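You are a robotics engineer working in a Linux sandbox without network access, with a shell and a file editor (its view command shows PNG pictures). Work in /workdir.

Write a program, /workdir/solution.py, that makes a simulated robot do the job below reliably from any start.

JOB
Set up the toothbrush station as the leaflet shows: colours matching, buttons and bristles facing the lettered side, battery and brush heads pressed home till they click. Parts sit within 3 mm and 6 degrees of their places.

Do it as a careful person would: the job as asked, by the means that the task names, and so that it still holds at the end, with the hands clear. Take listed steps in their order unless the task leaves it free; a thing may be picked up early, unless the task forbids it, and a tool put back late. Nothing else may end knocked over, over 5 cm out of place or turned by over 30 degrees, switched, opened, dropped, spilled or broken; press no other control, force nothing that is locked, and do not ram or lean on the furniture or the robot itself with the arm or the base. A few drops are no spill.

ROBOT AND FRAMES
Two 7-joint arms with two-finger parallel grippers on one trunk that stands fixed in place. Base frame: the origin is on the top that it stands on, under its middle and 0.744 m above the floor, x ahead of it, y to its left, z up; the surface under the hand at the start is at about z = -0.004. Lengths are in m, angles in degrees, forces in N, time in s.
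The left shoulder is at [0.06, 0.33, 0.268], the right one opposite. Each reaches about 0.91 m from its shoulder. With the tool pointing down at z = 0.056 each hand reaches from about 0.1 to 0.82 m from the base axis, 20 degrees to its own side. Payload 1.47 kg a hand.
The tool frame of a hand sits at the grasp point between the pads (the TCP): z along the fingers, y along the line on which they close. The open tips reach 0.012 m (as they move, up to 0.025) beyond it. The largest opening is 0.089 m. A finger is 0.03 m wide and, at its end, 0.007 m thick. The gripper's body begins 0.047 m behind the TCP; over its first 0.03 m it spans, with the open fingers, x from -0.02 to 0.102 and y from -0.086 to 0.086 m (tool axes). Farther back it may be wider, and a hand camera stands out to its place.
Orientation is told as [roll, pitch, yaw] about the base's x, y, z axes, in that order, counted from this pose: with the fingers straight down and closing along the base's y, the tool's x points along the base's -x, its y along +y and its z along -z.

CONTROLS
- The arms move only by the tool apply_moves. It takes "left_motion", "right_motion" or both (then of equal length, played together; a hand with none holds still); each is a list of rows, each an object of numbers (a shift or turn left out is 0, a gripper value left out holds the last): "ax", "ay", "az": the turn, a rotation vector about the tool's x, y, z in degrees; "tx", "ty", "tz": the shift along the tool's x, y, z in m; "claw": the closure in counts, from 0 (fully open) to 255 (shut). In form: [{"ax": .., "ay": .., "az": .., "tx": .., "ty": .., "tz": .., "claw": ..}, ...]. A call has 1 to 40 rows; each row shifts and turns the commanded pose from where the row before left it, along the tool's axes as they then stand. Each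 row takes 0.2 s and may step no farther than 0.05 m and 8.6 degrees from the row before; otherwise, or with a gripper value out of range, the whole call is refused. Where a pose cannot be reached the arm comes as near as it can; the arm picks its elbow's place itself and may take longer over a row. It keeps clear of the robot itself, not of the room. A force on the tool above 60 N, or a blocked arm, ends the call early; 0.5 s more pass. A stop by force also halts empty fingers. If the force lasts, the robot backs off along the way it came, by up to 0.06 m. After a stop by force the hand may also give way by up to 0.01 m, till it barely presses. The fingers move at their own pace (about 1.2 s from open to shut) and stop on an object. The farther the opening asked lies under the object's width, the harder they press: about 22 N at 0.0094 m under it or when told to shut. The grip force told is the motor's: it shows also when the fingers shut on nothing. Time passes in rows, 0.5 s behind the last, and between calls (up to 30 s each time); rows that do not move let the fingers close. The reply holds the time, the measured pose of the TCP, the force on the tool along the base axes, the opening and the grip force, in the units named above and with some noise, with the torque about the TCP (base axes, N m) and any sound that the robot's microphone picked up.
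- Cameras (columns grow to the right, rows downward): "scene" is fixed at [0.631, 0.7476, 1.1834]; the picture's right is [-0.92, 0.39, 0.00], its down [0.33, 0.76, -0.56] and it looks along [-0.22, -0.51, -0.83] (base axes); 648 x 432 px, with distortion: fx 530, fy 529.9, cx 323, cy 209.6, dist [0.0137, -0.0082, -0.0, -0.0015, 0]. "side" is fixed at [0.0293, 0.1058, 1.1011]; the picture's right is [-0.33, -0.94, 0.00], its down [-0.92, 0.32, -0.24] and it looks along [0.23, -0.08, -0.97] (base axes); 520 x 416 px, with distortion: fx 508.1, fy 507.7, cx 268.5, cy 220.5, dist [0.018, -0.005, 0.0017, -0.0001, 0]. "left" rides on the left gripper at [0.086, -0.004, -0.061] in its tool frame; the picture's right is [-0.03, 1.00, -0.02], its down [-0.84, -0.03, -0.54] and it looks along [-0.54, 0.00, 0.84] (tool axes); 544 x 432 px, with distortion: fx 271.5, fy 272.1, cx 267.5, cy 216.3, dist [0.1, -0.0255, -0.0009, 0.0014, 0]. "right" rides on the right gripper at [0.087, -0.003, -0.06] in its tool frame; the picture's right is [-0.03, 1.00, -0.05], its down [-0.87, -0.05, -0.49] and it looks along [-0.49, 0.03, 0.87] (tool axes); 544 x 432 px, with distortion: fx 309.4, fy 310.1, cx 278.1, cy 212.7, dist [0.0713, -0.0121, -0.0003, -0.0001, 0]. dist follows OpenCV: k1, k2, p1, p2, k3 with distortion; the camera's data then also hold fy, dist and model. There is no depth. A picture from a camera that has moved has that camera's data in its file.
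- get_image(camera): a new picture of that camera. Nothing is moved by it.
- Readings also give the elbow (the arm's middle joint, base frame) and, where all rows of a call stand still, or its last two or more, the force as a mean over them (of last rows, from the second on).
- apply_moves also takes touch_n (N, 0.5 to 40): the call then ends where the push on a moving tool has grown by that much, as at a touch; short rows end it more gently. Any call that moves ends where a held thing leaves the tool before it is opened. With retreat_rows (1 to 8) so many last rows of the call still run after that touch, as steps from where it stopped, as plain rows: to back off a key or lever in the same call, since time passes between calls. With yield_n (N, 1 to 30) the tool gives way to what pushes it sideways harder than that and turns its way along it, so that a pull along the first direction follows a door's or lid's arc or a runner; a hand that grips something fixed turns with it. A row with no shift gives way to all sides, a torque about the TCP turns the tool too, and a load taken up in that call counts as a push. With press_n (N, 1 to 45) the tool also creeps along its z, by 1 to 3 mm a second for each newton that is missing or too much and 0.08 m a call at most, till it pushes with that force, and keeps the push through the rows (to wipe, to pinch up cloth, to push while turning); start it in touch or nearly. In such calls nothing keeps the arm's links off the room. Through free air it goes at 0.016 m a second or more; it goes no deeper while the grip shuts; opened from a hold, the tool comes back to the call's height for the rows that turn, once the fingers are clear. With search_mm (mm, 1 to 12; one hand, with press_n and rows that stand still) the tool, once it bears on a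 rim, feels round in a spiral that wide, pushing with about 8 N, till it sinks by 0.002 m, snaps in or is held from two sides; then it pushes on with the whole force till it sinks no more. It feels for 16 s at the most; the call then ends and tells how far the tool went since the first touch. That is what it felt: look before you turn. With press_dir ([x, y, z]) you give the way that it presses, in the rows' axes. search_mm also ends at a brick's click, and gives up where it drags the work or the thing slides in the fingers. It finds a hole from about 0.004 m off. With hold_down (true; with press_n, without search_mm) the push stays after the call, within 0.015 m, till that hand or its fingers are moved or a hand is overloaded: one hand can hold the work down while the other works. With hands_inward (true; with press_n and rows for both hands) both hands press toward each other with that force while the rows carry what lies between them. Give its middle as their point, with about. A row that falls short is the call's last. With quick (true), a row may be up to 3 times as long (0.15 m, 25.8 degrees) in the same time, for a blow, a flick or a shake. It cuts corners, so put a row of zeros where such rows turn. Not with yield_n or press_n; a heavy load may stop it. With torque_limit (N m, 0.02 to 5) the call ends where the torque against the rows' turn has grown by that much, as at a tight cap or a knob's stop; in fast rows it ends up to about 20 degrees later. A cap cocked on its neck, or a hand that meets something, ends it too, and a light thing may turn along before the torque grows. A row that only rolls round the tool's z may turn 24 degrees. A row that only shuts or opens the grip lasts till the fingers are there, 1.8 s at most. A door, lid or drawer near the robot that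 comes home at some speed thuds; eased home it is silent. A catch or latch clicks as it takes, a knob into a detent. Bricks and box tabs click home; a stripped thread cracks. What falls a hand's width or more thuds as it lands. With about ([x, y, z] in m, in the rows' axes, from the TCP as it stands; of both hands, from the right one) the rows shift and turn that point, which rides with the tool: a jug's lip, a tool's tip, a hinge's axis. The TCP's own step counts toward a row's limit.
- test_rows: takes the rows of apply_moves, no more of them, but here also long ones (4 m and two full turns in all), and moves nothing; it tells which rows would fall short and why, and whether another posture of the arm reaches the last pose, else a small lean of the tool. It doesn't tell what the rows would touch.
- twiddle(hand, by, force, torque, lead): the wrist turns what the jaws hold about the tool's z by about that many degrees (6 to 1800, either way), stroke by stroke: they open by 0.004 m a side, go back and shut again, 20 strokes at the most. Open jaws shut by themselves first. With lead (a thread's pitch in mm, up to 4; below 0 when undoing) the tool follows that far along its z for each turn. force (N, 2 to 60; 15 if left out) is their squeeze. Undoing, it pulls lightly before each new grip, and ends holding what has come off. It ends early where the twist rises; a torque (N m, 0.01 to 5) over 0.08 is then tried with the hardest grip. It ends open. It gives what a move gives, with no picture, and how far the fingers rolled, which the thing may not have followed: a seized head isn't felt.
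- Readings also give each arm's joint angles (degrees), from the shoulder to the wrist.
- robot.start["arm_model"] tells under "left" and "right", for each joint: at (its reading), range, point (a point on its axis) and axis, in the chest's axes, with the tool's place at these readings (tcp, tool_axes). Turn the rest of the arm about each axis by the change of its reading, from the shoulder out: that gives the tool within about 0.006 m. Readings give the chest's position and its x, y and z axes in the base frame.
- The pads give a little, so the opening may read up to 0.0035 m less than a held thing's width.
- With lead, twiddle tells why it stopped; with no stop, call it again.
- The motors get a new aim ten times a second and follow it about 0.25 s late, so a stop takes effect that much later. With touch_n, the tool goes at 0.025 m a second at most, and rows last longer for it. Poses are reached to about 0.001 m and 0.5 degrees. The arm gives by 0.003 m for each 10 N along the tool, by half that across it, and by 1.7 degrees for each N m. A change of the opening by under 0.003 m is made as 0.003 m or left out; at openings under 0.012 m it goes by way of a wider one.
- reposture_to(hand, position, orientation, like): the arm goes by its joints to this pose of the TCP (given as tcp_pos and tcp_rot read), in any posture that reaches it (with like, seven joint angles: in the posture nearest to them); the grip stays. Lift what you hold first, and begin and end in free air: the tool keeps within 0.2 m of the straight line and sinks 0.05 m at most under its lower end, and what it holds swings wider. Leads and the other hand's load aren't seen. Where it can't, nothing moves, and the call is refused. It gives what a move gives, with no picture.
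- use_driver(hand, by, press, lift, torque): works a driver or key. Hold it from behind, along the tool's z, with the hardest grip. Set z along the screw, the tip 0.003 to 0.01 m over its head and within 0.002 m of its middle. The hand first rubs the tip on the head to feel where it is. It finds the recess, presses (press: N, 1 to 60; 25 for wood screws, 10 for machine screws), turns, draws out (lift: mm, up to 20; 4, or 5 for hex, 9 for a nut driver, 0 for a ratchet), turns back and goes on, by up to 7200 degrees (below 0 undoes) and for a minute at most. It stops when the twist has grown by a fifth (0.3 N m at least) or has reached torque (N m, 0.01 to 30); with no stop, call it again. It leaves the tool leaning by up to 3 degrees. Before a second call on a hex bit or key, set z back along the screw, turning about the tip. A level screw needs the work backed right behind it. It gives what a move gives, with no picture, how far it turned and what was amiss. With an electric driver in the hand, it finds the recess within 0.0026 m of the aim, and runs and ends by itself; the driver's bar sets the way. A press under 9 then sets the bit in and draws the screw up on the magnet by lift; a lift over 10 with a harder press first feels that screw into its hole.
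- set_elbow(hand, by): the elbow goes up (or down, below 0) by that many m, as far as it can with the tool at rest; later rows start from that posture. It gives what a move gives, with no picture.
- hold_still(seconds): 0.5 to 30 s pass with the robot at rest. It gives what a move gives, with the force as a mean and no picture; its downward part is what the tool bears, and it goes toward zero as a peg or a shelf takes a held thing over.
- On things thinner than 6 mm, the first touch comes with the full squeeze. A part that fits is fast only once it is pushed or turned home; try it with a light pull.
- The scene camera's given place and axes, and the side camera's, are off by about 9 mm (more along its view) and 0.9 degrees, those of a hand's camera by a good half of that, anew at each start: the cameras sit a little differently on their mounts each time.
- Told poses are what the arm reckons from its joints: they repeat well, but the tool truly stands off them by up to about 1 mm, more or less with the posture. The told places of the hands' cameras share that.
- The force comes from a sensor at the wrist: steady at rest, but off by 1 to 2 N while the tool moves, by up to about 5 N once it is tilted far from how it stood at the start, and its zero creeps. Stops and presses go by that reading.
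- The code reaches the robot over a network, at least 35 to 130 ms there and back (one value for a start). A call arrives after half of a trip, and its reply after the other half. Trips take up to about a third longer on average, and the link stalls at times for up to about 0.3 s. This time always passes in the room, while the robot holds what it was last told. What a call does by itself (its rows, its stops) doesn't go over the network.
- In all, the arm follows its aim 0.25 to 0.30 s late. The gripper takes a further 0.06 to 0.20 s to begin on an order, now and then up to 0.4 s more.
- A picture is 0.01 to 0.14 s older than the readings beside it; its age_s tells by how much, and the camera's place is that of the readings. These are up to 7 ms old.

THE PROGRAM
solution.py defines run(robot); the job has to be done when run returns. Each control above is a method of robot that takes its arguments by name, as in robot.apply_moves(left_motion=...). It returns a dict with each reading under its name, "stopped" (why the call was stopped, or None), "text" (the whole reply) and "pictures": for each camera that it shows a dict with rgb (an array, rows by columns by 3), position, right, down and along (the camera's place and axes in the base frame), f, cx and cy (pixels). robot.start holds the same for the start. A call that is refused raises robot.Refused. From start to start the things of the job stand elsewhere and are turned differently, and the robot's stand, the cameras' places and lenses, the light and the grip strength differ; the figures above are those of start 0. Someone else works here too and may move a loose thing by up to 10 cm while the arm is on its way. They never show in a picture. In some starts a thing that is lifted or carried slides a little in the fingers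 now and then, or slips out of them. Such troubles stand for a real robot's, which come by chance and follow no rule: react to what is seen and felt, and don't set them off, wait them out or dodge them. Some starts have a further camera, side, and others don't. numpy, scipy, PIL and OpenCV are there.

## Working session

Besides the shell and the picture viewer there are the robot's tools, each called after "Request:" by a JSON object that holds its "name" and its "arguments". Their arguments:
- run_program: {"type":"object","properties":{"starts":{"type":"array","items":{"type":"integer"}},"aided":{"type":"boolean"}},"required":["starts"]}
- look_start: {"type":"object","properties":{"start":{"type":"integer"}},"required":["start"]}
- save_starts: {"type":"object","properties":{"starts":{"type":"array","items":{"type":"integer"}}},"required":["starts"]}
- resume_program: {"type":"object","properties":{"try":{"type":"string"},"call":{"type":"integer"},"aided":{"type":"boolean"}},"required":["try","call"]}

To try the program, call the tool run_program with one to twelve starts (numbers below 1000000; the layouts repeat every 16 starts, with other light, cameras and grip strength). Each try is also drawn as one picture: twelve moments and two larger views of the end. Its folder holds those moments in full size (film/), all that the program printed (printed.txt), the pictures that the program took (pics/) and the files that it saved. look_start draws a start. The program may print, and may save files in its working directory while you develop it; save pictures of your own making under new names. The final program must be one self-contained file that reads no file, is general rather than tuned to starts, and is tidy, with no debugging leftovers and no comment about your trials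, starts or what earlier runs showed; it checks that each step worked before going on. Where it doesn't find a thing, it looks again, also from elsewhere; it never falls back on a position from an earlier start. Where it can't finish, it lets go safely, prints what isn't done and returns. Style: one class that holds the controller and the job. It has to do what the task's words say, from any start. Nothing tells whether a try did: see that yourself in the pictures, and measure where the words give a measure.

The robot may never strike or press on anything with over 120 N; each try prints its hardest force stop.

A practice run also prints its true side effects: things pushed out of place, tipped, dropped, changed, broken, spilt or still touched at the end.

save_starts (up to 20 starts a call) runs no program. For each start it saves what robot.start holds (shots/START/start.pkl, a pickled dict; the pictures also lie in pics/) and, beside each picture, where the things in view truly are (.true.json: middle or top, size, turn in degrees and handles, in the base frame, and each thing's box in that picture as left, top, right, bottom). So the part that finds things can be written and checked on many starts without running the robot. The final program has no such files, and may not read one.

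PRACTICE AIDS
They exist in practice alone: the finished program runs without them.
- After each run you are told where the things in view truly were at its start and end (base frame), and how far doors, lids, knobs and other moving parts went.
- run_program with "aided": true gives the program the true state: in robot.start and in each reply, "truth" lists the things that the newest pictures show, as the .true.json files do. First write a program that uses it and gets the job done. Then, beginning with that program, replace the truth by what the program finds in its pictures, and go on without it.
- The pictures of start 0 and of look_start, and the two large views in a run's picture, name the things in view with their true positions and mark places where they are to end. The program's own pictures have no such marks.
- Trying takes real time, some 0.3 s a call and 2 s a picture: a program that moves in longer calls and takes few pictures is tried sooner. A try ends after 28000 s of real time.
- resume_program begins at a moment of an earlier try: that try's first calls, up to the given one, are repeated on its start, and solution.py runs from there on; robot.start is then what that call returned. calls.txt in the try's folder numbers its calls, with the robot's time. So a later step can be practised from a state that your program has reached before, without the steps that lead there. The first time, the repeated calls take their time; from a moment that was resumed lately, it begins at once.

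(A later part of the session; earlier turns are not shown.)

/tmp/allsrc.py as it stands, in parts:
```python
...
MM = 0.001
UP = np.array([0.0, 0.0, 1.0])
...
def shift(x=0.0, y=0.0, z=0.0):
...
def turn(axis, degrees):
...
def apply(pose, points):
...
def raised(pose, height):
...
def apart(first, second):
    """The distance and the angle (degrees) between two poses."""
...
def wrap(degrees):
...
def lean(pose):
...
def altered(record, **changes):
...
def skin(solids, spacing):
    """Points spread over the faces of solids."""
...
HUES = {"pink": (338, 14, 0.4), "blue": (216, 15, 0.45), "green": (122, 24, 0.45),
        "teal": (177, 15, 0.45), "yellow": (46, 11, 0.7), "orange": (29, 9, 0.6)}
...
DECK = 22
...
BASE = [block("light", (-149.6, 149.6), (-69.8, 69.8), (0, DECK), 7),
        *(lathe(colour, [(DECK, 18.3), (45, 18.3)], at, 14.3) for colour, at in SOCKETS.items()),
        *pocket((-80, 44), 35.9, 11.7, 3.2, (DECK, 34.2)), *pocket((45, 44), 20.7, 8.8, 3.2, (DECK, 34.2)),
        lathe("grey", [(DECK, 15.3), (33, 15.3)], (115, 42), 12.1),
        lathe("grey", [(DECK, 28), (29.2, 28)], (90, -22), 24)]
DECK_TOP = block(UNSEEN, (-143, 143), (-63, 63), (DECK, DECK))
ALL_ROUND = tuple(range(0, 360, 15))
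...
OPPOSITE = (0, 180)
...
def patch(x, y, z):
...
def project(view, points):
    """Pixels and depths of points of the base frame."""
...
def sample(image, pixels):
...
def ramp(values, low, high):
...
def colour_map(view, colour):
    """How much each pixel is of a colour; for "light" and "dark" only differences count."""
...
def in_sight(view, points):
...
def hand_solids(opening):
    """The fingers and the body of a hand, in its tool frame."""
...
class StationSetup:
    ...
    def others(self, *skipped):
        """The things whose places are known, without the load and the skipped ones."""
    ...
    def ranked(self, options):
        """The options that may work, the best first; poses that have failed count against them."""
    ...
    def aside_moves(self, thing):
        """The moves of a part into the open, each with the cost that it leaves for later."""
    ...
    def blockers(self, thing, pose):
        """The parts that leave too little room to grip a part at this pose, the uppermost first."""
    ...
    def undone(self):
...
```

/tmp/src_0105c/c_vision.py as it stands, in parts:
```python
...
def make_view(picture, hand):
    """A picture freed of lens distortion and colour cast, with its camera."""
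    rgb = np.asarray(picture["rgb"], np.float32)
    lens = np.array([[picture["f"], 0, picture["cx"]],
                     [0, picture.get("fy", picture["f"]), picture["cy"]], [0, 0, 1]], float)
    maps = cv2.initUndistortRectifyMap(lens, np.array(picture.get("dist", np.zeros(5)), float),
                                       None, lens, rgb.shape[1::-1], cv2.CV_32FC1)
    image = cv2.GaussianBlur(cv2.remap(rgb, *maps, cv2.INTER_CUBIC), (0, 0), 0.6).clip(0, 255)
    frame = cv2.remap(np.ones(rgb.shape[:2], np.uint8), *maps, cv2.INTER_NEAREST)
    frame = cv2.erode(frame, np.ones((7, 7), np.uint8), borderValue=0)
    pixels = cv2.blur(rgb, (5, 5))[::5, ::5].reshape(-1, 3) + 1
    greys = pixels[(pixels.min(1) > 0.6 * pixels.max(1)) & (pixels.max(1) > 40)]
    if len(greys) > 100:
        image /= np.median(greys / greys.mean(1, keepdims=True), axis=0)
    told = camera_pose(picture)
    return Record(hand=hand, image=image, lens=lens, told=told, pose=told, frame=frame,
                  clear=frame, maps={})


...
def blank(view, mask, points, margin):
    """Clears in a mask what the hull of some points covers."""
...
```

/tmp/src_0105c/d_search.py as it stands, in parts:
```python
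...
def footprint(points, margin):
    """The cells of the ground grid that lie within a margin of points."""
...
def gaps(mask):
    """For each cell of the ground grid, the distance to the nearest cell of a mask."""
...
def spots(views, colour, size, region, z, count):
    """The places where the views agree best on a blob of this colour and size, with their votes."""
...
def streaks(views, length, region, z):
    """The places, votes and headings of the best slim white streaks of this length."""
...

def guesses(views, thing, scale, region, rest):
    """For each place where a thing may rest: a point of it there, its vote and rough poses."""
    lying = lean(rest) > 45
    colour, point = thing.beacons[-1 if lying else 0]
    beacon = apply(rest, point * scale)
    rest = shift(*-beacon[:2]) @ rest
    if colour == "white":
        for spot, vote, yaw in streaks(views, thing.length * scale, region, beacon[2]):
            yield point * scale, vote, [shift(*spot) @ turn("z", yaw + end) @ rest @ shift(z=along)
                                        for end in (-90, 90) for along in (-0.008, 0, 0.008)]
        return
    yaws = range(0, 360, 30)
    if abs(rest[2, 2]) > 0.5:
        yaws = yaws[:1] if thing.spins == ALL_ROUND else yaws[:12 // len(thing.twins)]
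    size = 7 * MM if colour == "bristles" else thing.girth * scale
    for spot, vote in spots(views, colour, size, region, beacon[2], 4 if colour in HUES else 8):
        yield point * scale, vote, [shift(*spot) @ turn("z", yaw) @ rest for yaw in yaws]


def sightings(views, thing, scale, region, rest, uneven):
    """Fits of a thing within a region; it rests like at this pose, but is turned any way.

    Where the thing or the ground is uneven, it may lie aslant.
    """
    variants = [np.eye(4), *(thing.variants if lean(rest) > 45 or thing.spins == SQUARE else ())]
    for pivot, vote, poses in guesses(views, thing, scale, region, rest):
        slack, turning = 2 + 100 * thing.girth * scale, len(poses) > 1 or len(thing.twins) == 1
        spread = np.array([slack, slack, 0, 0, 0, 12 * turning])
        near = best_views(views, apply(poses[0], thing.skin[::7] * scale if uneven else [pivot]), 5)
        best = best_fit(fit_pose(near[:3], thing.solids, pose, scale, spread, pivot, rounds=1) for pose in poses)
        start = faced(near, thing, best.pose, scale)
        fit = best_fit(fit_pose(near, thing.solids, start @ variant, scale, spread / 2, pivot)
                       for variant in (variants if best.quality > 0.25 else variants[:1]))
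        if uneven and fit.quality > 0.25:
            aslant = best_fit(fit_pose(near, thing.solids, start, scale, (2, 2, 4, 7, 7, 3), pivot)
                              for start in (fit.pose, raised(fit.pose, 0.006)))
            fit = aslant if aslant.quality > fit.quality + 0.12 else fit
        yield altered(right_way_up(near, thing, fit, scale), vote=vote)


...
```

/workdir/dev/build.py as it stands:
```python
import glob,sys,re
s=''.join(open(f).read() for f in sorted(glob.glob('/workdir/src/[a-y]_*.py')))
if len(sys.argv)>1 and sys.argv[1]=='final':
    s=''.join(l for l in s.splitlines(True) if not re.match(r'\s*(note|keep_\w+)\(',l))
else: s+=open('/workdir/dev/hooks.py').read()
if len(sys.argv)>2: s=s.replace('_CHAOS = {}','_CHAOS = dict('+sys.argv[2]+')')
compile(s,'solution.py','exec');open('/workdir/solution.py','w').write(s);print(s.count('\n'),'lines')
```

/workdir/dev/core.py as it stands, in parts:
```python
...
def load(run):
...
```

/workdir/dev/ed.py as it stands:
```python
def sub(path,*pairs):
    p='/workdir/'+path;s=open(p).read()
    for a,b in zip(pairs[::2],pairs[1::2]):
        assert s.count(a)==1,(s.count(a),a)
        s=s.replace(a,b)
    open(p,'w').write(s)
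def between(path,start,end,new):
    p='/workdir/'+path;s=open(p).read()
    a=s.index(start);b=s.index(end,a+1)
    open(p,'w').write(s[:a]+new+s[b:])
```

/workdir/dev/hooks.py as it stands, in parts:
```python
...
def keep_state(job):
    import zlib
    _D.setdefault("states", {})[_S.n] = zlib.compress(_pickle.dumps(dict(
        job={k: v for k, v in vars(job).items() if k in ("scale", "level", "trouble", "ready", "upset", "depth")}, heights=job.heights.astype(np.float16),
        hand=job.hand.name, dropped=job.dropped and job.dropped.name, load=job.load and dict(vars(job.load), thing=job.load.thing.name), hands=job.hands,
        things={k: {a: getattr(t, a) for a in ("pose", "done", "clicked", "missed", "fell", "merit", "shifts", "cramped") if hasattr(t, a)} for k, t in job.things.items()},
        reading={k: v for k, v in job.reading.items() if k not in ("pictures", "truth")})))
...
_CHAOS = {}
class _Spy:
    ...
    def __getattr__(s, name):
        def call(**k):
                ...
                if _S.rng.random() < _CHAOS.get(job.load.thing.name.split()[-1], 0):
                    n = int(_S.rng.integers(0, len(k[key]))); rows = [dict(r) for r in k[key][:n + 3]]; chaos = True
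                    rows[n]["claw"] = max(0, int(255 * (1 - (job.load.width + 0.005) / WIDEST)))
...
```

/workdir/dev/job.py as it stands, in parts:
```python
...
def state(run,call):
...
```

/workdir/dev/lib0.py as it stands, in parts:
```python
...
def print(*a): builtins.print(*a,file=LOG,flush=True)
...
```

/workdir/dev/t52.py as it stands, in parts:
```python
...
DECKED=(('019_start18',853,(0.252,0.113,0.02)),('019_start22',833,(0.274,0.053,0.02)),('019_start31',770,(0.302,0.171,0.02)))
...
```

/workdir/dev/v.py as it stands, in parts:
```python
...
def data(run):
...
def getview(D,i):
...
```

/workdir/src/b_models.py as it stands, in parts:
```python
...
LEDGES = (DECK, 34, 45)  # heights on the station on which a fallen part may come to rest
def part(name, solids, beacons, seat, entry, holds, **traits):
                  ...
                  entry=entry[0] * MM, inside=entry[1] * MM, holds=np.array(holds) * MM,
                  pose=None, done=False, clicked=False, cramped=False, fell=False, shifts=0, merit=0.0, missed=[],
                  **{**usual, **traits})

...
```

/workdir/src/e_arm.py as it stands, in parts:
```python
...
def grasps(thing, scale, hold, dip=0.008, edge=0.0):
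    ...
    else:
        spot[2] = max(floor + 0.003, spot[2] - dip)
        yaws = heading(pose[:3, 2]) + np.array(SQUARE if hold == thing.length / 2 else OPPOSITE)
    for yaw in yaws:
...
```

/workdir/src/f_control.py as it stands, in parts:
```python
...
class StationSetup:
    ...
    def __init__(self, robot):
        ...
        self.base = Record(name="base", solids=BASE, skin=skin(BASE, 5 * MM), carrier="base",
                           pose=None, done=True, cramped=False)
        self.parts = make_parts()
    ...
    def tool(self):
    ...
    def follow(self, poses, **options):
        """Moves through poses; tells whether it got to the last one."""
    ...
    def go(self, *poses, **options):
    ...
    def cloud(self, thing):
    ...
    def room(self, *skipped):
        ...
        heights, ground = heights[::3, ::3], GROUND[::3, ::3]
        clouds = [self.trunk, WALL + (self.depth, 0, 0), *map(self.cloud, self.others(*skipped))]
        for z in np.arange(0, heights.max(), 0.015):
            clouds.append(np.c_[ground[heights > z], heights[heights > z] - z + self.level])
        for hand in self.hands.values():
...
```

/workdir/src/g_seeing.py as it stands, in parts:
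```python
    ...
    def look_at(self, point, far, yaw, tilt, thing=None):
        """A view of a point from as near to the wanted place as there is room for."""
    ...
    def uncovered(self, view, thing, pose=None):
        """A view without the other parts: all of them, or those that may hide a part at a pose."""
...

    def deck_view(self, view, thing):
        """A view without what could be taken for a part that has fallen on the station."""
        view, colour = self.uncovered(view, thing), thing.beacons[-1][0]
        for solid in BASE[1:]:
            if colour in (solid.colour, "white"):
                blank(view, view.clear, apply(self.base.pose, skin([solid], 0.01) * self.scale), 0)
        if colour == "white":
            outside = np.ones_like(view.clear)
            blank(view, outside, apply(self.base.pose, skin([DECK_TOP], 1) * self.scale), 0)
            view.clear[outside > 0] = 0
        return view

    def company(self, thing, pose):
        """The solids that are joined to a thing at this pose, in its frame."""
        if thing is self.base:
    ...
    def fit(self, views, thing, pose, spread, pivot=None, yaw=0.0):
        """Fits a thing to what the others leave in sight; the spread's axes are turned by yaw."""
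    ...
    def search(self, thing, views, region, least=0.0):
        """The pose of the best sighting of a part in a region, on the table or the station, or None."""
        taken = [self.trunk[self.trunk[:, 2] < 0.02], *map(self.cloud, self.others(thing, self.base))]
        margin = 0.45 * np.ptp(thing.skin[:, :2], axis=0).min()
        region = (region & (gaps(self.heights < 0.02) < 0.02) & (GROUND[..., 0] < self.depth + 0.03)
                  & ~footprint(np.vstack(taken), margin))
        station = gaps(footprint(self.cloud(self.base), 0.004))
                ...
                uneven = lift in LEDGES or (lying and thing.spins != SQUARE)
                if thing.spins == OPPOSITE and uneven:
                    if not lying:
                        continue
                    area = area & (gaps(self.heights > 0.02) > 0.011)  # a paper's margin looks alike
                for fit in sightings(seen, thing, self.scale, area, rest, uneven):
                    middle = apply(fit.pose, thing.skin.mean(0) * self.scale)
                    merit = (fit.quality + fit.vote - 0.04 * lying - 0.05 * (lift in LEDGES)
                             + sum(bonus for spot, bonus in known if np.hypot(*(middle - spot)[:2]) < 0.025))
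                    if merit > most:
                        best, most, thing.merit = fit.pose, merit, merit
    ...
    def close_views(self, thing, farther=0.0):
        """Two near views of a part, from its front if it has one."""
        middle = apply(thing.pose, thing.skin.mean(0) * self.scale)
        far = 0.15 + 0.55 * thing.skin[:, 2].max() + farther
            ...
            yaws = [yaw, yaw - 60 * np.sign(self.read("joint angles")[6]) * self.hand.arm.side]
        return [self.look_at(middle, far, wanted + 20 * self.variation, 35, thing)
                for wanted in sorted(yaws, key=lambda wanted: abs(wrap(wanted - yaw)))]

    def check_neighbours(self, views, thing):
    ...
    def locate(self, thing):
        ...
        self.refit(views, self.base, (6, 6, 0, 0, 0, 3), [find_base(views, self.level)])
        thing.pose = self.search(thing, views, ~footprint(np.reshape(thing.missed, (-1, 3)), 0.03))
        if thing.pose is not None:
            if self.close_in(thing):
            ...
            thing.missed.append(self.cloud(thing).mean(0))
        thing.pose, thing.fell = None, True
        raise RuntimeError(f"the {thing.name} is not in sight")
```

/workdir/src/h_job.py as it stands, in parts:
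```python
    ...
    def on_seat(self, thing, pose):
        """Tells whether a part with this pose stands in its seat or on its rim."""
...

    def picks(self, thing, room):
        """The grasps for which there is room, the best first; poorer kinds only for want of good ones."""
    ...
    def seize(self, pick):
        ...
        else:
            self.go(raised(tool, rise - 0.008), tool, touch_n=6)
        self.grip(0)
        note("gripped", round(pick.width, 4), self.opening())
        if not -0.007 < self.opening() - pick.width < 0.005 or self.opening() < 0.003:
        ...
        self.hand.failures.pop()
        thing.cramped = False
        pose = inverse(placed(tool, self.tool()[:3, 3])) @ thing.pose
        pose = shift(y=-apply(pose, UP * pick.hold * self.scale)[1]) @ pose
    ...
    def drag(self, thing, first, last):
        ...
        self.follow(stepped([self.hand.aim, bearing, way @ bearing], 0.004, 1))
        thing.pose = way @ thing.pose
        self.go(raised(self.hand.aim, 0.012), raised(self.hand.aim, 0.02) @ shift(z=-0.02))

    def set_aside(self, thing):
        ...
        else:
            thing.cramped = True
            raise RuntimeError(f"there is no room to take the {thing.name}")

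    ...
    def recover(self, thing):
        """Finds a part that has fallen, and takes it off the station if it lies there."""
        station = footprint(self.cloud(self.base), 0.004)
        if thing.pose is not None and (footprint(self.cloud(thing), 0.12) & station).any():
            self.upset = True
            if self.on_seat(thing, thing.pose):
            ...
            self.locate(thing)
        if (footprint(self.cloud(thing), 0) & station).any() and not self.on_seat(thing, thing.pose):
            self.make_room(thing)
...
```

View /workdir/viz/v.png

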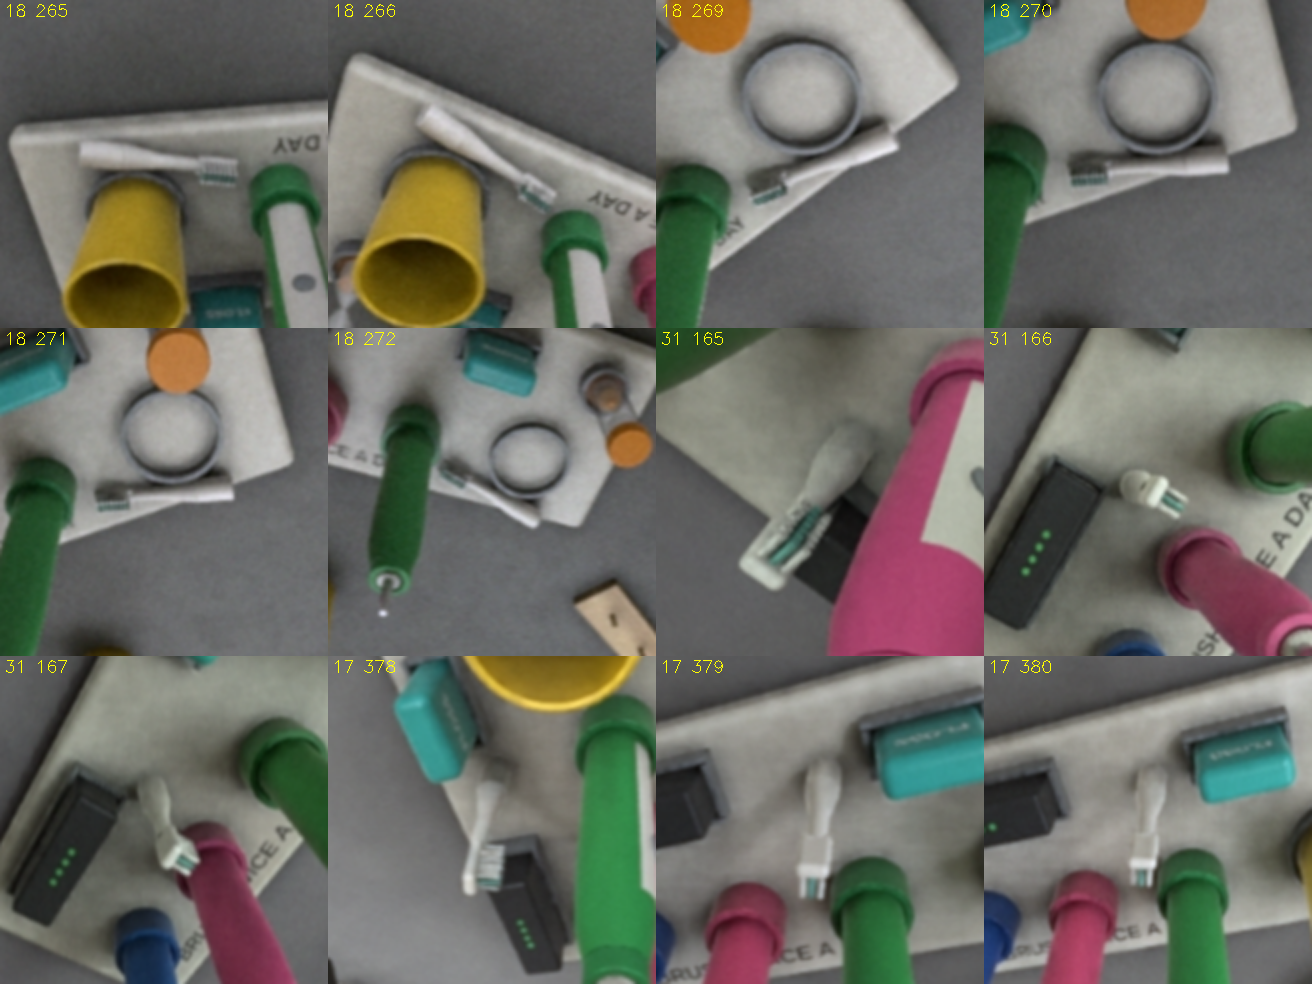

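```bash
cd /workdir/dev && python - <<'E'
from ed import *
between('src/d_search.py','def guesses(','def sightings(','''def guesses(views, thing, scale, region, rest):
    """For each place where a thing may rest: a point of it there, its vote and rough poses."""
    lying, yaws = lean(rest) > 45, range(0, 360, 30)
    if abs(rest[2, 2]) > 0.5:
        yaws = yaws[:1] if thing.spins == ALL_ROUND else yaws[:12 // len(thing.twins)]
    for colour, point in thing.beacons:
        beacon = apply(rest, point * scale)
        pose = shift(*-beacon[:2]) @ rest
        if colour != "white":
            size = 7 * MM if colour == "bristles" else thing.girth * scale
            count = 4 if colour in HUES else 3 if colour == "bristles" and lying else 8
            for spot, vote in spots(views, colour, size, region, beacon[2], count):
                yield point * scale, vote, [shift(*spot) @ turn("z", yaw) @ pose for yaw in yaws]
        elif lying:
            plain = [altered(view, clear=view.clear * view.plain) for view in views]
            for spot, vote, yaw in streaks(plain, thing.length * scale, region, beacon[2]):
                yield point * scale, vote, [shift(*spot) @ turn("z", yaw + end) @ pose @ shift(z=along)
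                                            for end in (-90, 90) for along in (-0.008, 0, 0.008)]


''')
sub('src/c_vision.py','clear=frame, maps={})','clear=frame, plain=frame, maps={})')
between('src/g_seeing.py','    def deck_view(','    def company(','''    def deck_view(self, view, thing):
        """A view without what could be taken for a part that has fallen on the station.

        Its plain region is the bare deck.
        """
        view, outside = self.uncovered(view, thing), view.frame.copy()
        blank(view, outside, apply(self.base.pose, skin([DECK_TOP], 1) * self.scale), 0)
        view.plain = view.frame - outside
        for solid in BASE[1:]:
            alike = solid.colour == thing.beacons[0][0].replace("bristles", "green")
            blank(view, view.clear if alike else view.plain, apply(self.base.pose, skin([solid], 0.01) * self.scale), 0)
        return view

''')
sub('src/g_seeing.py','''                if thing.spins == OPPOSITE and uneven:
                    if not lying:
                        continue
                    area = area & (gaps(self.heights > 0.02) > 0.011)  # a paper's margin looks alike
''','''                if thing.spins == OPPOSITE and lying:
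                    area = area & (gaps(feet | (self.heights > 0.02)) > 0.011)  # white rims look alike
                elif thing.spins == OPPOSITE and lift > DECK:
                    continue
''','''        taken = [self.trunk[self.trunk[:, 2] < 0.02], *map(self.cloud, self.others(thing, self.base))]
''','''        feet = ndimage.binary_fill_holes(footprint(self.trunk[self.trunk[:, 2] < 0.02], 0.006))
        taken = [np.zeros((1, 3)), *map(self.cloud, self.others(thing, self.base))]
''','& ~footprint(np.vstack(taken), margin))','& ~feet & ~footprint(np.vstack(taken), margin))')
E
cat > t61.py <<'E'
# heads on the deck: all sightings
from t52 import *
P=pickle.load(open('decked.pkl','rb'))
SETS={'019_start18':[[137,138],[148,149],[169,170],[171,172]],'019_start22':[[134,135],[137,138],[139,140],[141,142]],'019_start31':[[133,134],[141,142],[143,144],[145,146]],
'020_start18':[[265,266],[269,270],[271,272],[273,274],[275,276],list(range(283,291))],'020_start31':[[165,166],[167,168],[169,170],list(range(171,179))],'020_start17':[[378,379],[380,381],[382,383],list(range(384,392))]}
C=[(r,k,apply(P[r],UP*.04*.96)) for r,k,c in DECKED]+[('020_start18',1576,(0.362,0.029,0.021)),('020_start31',911,(0.356,0.057,0.051)),('020_start17',2165,(0.245,-0.019,0.056))]
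S0=core.sightings;L=[]
def S(*a):
    for f in S0(*a): L.append(f);yield f
core.sightings=S;core.note=lambda *a:None
for run,call,c in C[int(sys.argv[1])::2]:
    D=data(run);c=np.array(c)
    for ids in SETS[run]:
        J,D=state(run,max(k for k in D['states'] if k<=D['views'][ids[0]]['call']) if run[:3]=='020' else max(k for k in D['states'] if k<=call));t=J.dropped or [t for t in J.undone() if 'head' in t.name][0];t.pose=None;t.fell=True;t.missed=[];t0=time.time();L.clear()
        if run=='019_start18': J.things["pink handle's head"].pose=None
        if run=='020_start18' and ids[0]>266: J.things['cup'].pose=shift(.18,.02,0)
        p=J.search(t,[getview(D,i) for i in ids],footprint(c[None],.15) if len(ids)<3 else True)
        e=lambda p:np.linalg.norm(apply(p,UP*.04*J.scale)-c)*1e3
        d=lambda f:f"q{f.quality:.2f}+{f.vote:.2f}({e(f.pose):.0f}{'LS'[int(lean(f.pose)<45)]})"
        m=lambda f:f.quality+f.vote
        print(run,ids[0],'None' if p is None else f"{t.merit:.2f}({e(p):.0f})",'true',[d(f) for f in sorted(L,key=m)[::-1] if e(f.pose)<8][:1],'false',[d(f) for f in sorted(L,key=m)[::-1] if e(f.pose)>8][:2],round(time.time()-t0),flush=True)
E
(timeout 570 python t61.py 0 > /tmp/a.out 2>&1 &); timeout 570 python t61.py 1; sleep 5; cat /tmp/a.out
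```

```text
019_start22 134 1.06(4) true ['q0.82+0.34(4L)'] false ['q0.79+0.30(14L)', 'q0.76+0.29(15L)'] 16
019_start22 137 1.17(3) true ['q0.73+0.53(3L)'] false ['q0.55+0.34(41L)', 'q0.46+0.30(136L)'] 14
019_start22 139 1.17(4) true ['q0.68+0.58(4L)'] false ['q0.56+0.37(26L)', 'q0.55+0.37(36L)'] 11
019_start22 141 0.93(15) true [] false ['q0.58+0.44(15L)', 'q0.69+0.31(28L)'] 16
020_start18 265 1.12(3) true ['q0.70+0.51(3L)'] false ['q0.57+0.47(15L)', 'q0.59+0.45(18L)'] 20
020_start18 269 None true ['q0.62+0.29(5L)'] false ['q0.45+0.27(17L)', 'q0.42+0.27(59L)'] 10
020_start18 271 1.07(30) true ['q0.66+0.22(5L)'] false ['q0.60+0.51(30L)', 'q0.56+0.22(25L)'] 12
020_start18 273 0.86(128) true ['q0.48+0.29(6L)'] false ['q0.68+0.22(128L)', 'q0.69+0.17(42S)'] 8
020_start18 275 1.20(20) true [] false ['q0.64+0.60(20L)', 'q0.67+0.48(42L)'] 6
020_start18 283 None true [] false ['q0.58+0.35(10L)', 'q0.56+0.30(10L)'] 27
020_start17 378 None true ['q0.59+0.25(3S)'] false ['q0.36+0.33(85L)', 'q0.34+0.35(70L)'] 15
020_start17 380 None true ['q0.58+0.28(3S)'] false ['q0.44+0.37(34L)', 'q0.46+0.33(57L)'] 11
020_start17 382 0.92(3) true ['q0.66+0.32(3S)'] false ['q0.50+0.34(66L)', 'q0.45+0.37(71L)'] 15
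020_start17 384 1.10(3) true ['q0.75+0.41(3S)'] false ['q0.53+0.22(274S)', 'q0.45+0.29(26L)'] 23
019_start18 137 1.08(2) true ['q0.73+0.44(2L)'] false ['q0.57+0.41(18L)', 'q0.60+0.37(30L)'] 16
019_start18 148 1.12(31) true ['q0.71+0.35(2L)'] false ['q0.88+0.34(31L)', 'q0.82+0.35(33L)'] 17
019_start18 169 1.16(1) true ['q0.85+0.41(1L)'] false ['q0.54+0.30(24L)', 'q0.47+0.36(88L)'] 8
019_start18 171 1.16(1) true ['q0.73+0.52(1L)'] false ['q0.66+0.31(94L)', 'q0.53+0.41(112L)'] 12
019_start31 133 1.08(1) true ['q0.73+0.44(1L)'] false ['q0.67+0.43(11L)', 'q0.64+0.42(21L)'] 20
019_start31 141 1.02(13) true [] false ['q0.64+0.47(13L)', 'q0.59+0.47(34L)'] 21
019_start31 143 0.99(40) true [] false ['q0.61+0.46(40L)', 'q0.60+0.46(33L)'] 18
019_start31 145 0.97(29) true [] false ['q0.72+0.34(29L)', 'q0.69+0.32(26L)'] 14
020_start31 165 0.86(2) true ['q0.67+0.24(2S)'] false ['q0.59+0.23(100L)', 'q0.43+0.36(109S)'] 17
020_start31 167 1.00(2) true ['q0.70+0.35(2S)'] false ['q0.58+0.36(109L)', 'q0.56+0.35(96L)'] 14
020_start31 169 1.14(2) true ['q0.89+0.30(2S)'] false ['q0.56+0.23(28L)', 'q0.50+0.24(87L)'] 11
020_start31 171 0.98(2) true ['q0.69+0.34(2S)'] false ['q0.75+0.27(14L)', 'q0.75+0.25(31L)'] 22
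```

```bash
cd /workdir/dev && python - <<'E'
from ed import *
sub('dev/t61.py','''    for f in S0(*a): L.append(f);yield f
''','''    for f in S0(*a):
        pl=apply(f.pose,patch((-3,3),(-10.5,-7),(61,77))*a[2]);vs=[v for v in a[0] if in_sight(v,pl).mean()>.7]
        f.ev=np.sum([np.percentile(sample(colour_map(v,'bristles')*v.clear,project(v,pl)[0]),70) for v in vs])/(len(vs)+.3)
        L.append(f);yield f
''','{f.vote:.2f}(','{f.vote:.2f}+{f.ev:.2f}(','m=lambda f:f.quality+f.vote','m=lambda f:f.quality+f.vote+.35*f.ev',"print(run,ids[0],'None' if p is None else f\"{t.merit:.2f}({e(p):.0f})\",'true',[","print(run[-2:],ids[0],'T',*[","'false',[","'F',*[",",round(time.time()-t0)","")
E
(timeout 570 python t61.py 0 > /tmp/a.out 2>&1 &); timeout 570 python t61.py 1; sleep 5; cat /tmp/a.out
```

```text
22 134 T q0.82+0.34+0.00(4L) F q0.79+0.30+0.00(14L) q0.76+0.29+0.00(15L)
22 137 T q0.73+0.53+0.00(3L) F q0.55+0.34+0.00(41L) q0.46+0.30+0.00(136L)
22 139 T q0.68+0.58+0.00(4L) F q0.56+0.37+0.00(26L) q0.55+0.37+0.00(36L)
22 141 T F q0.58+0.44+0.00(15L) q0.69+0.31+0.00(28L)
18 265 T q0.70+0.51+0.13(3L) F q0.57+0.47+0.18(15L) q0.59+0.45+0.00(18L)
18 269 T q0.62+0.29+0.10(5L) F q0.42+0.27+0.15(59L) q0.45+0.27+0.00(17L)
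18 271 T q0.66+0.22+0.13(5L) F q0.60+0.51+0.00(30L) q0.56+0.22+0.14(25L)
18 273 T q0.48+0.29+0.00(6L) F q0.68+0.22+0.00(128L) q0.69+0.17+0.00(42S)
18 275 T F q0.64+0.60+0.00(20L) q0.67+0.48+0.00(42L)
18 283 T F q0.58+0.35+0.06(10L) q0.46+0.31+0.32(450S)
17 378 T q0.59+0.25+0.00(3S) F q0.36+0.33+0.40(85L) q0.34+0.35+0.03(70L)
17 380 T q0.58+0.28+0.00(3S) F q0.44+0.37+0.00(34L) q0.46+0.33+0.00(57L)
17 382 T q0.66+0.32+0.17(3S) F q0.45+0.37+0.19(71L) q0.50+0.34+0.00(66L)
17 384 T q0.75+0.41+0.25(3S) F q0.53+0.22+0.32(274S) q0.51+0.21+0.26(278S)
18 137 T q0.73+0.44+0.00(2L) F q0.57+0.41+0.00(18L) q0.60+0.37+0.00(30L)
18 148 T q0.71+0.35+0.00(2L) F q0.88+0.34+0.00(31L) q0.82+0.35+0.00(33L)
18 169 T q0.85+0.41+0.00(1L) F q0.54+0.30+0.00(24L) q0.47+0.36+0.00(88L)
18 171 T q0.73+0.52+0.00(1L) F q0.66+0.31+0.00(94L) q0.53+0.41+0.00(112L)
31 133 T q0.73+0.44+0.35(1L) F q0.67+0.43+0.38(11L) q0.64+0.42+0.29(21L)
31 141 T F q0.64+0.47+0.00(13L) q0.59+0.47+0.00(34L)
31 143 T F q0.61+0.46+0.00(40L) q0.60+0.46+0.00(33L)
31 145 T F q0.72+0.34+0.00(29L) q0.69+0.32+0.00(26L)
31 165 T q0.67+0.24+0.28(2S) F q0.43+0.36+0.38(109S) q0.59+0.23+0.00(100L)
31 167 T q0.70+0.35+0.00(2S) F q0.46+0.44+0.69(128L) q0.38+0.38+0.66(99L)
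31 169 T q0.89+0.30+0.00(2S) F q0.56+0.23+0.00(28L) q0.50+0.24+0.00(87L)
31 171 T q0.69+0.34+0.22(2S) F q0.75+0.27+0.00(14L) q0.75+0.25+0.00(31L)
```

```bash
cd /workdir/dev && python - <<'E'
from ed import *
sub('src/g_seeing.py',
'''                    merit = (fit.quality + fit.vote - 0.04 * lying - 0.05 * (lift in LEDGES)
                             + sum(bonus for spot, bonus in known if np.hypot(*(middle - spot)[:2]) < 0.025))
''','''                    merit = fit.quality + fit.vote - lying * (0.04 + 0.05 * (lift in LEDGES) + 0.05 * (lift > DECK))
                    merit += sum(bonus * ramp(np.hypot(*(middle - spot)[:2]), 0.03, 0.01) for spot, bonus in known)
''',
'''        """Two near views of a part, from its front if it has one."""
''','''        """Two near views of a part, from its front if it has one; four if it fell by the station."""
''',
'''        return [self.look_at(middle, far, wanted + 20 * self.variation, 35, thing)
                for wanted in sorted(yaws, key=lambda wanted: abs(wrap(wanted - yaw)))]
''','''        sights = [(wanted, 35) for wanted in sorted(yaws, key=lambda wanted: abs(wrap(wanted - yaw)))]
        if thing.fell and self.by_station(thing, 0.03) and not self.on_seat(thing, thing.pose):
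            sights += [(yaws[0] + 90, 5), (np.mean(yaws) + 180, 30)]
        return [self.look_at(middle, far, wanted + 20 * self.variation, tilt, thing) for wanted, tilt in sights]
''',
'''        thing.pose = self.search(thing, views, ~footprint(np.reshape(thing.missed, (-1, 3)), 0.03))
''','''        thing.pose = self.search(thing, views, ~footprint(np.reshape(thing.missed[-4:], (-1, 3)), 0.03))
''',
'''        thing.pose, thing.fell = None, True
''','''        # Next time it is sought between the parts on the station first.
        thing.pose, thing.fell, thing.merit = self.base.pose @ shift(0.08 * self.variation, 0.01), True, 0.0
''')
sub('src/b_models.py','merit=0.0, missed=[],\n','merit=0.0, missed=[],\n                  bumps=[],')
sub('src/b_models.py','bumps=[],                  **','bumps=[], **')
sub('src/f_control.py','pose=None, done=True, cramped=False)','pose=None, done=True, cramped=False, bumps=[])',
'''*map(self.cloud, self.others(*skipped))]
''','''*map(self.cloud, self.others(*skipped))]
        clouds += [bump for thing in skipped for bump in thing.bumps]
''')
sub('src/h_job.py',
'''    def picks(self''','''    def by_station(self, thing, margin):
        return (footprint(self.cloud(thing), margin) & footprint(self.cloud(self.base), 0.004)).any()

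    def picks(self''',
'''        else:
            self.go(raised(tool, rise - 0.008), tool, touch_n=6)
''','''        elif not self.follow([raised(tool, rise - 0.008), tool], touch_n=6):
            if apart(tool, self.tool())[0] > 0.003:
                fingers = apply(self.tool(), skin(hand_solids(pick.opening)[0][:2], 0.007))
                thing.bumps.append(fingers[fingers[:, 2] < fingers[:, 2].min() + 0.002])
                raise RuntimeError(f"the fingers met something beside the {thing.name}")
            self.go(raised(self.tool(), 0.001))
''',
'''        thing.cramped = False
''','''        thing.cramped, thing.bumps = False, []
''',
'''            thing.cramped = True
            raise RuntimeError(f"there is no room to take''','''            thing.missed += [self.cloud(thing).mean(0)] * thing.cramped
            thing.cramped, thing.bumps = True, thing.bumps[1:]
            raise RuntimeError(f"there is no room to take''',
'''        thing.pose = way @ thing.pose
''','''        thing.pose, thing.bumps = way @ thing.pose, []
''',
'''        station = footprint(self.cloud(self.base), 0.004)
        if thing.pose is not None and (footprint(self.cloud(thing), 0.12) & station).any():
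''','''        if thing.pose is not None and self.by_station(thing, 0.12):
''','''(footprint(self.cloud(thing), 0) & station).any() and''','''self.by_station(thing, 0) and''')
E
cd ..; W=170 dev/l.sh 020_start17 1059 1520 "PLAN|TROUB|gripped|heard|TOUCH" | sed -E "s/ (green|blue) handle's head//; s/attempt>step>//; s/\{'stopped.*//" | head -40
```

```text
[1059 1763] . apply r 19 [0.2687, 0.0962, 0.2768] [0.3, 0.1, -39.6] F [-0.6, -1.3, -0.9] w 0.0 
[1176 1918] PLAN cost 5.6 pitch -30 spin 170 open 0.028 [ 0.3599 0.2021 -0.0019] yaw 14.7 lean 0.0
[1184 1961] gripped 0.0102 0.0082
[1191 1980] . apply l 12 {'touch_n': 2.5} [0.3667, 0.1738, 0.0436] [0.0, 60.1, -75.4] F [-0.8, 0.6, 0.5] w 0.0082 
[1214 2009] PLAN cost 6.6 pitch -30 spin 25 open 0.019 [ 0.1619 0.18 -0.0019] yaw -85.9 lean 0.0
[1220 2048] gripped 0.0102 0.009
[1224 2056] . apply l 4 {'touch_n': 6} [0.2534, 0.1878, 0.2208] [-0.3, 60.1, 4.0] F [-0.5, 0.6, 0.4] w 0.0 
[1313 2166] PLAN cost 3.1 pitch 15 spin -3 open 0.028 [0.3738 0.3775 0.0045] yaw -169.8 lean 90.0
[1319 2209] gripped 0.0102 0.0062
[1320 2210] TROUBLE the slipped out of the fingers move_on>make_room>set_aside>take>go>follow>arrived>check_grip
[1419 2336] PLAN cost 3.1 pitch 15 spin -90 open 0.028 [0.3485 0.2561 0.0083] yaw 18.4 lean 90.0
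[1426 2371] . apply l 2 {'touch_n': 6} [0.2308, 0.2051, 0.025] [0.0, 14.9, -91.2] F [-0.3, 0.7, 0.6] w 0.0281 
[1426 2371] TROUBLE the hand was stopped on its way move_on>make_room>set_aside>take>seize>go
[1443 2415] PLAN cost 0.3 pitch 0 spin -23 open 0.028 [ 0.3674 -0.0243 0.0045] yaw -159.8 lean 90.0
[1449 2428] gripped 0.0102 0.0117
[1456 2444] . apply r 12 {'touch_n': 2.5} [0.382, -0.0616, 0.0278] [-0.1, -4.5, -69.9] F [-0.8, -1.2, -0.6] w 0.0117 
[1469 2456] PLAN cost 4.4 pitch -30 spin 120 open 0.028 [ 0.3801 -0.0581 -0.0019] yaw 0.5 lean 0.0
[1474 2496] . apply r 2 {'touch_n': 6} [0.3893, -0.0764, 0.0263] [0.0, -30.0, 111.2] F [-0.7, -1.0, -0.4] w 0.0285 
[1474 2496] TROUBLE the hand was stopped on its way move_on>make_room>set_aside>take>seize>go
[1487 2507] PLAN cost 6.0 pitch 42 spin -66 open 0.028 [ 0.3015 -0.1181 -0.0019] yaw -38.8 lean 0.0
[1492 2546] . apply r 2 {'touch_n': 6} [0.39, -0.0814, 0.0257] [0.0, 42.0, -69.2] F [-0.7, -0.9, -0.2] w 0.0277 
[1492 2546] TROUBLE the hand was stopped on its way move_on>make_room>set_aside>take>seize>go
[1505 2557] PLAN cost 6.7 pitch 53 spin 90 open 0.029 [ 0.2199 -0.2379 -0.0019] yaw -13.5 lean 0.0
[1510 2595] . apply r 2 {'touch_n': 6} [0.3891, -0.0776, 0.0235] [0.1, 56.8, -69.4] F [-0.5, -1.5, 0.1] w 0.0293 
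[1510 2595] TROUBLE the hand was stopped on its way move_on>make_room>set_aside>take>seize>go
```

```bash
cd /workdir/dev && python - <<'E'
from ed import *
sub('src/e_arm.py','''        spot[2] = max(floor + 0.003, spot[2] - dip)
''','''        floor = max(floor, apply(thing.pose, thing.skin * scale)[:, 2].min() - thing.pose[2, 2] * hold * scale)
        spot[2] = max(floor + 0.002, spot[2] - dip)
''')
sub('dev/hooks.py','"shifts", "cramped")','"shifts", "cramped", "bumps")',
'n = int(_S.rng.integers(0, len(k[key])));','n = int(_S.rng.integers(max(0, len(k[key]) - _CHAOS.get("last", 99)), len(k[key])));')
E
cp -r ../src /tmp/src_0105d; cd /workdir && python dev/build.py chaos "head=.7,last=5" && cd dev && python - <<'E'
from job import *
J,D=state('020_start16',1843);t=J.undone()[0]
print(t.name,[round(m.total,1) for m in J.ranked(J.aside_moves(t))[:3]],J.by_station(t,0.1),[b.name for b in J.blockers(t,t.pose)])
E
```

```text
2143 lines
pink handle's head [np.float64(8.5), np.float64(8.6), np.float64(8.6)] True []
```

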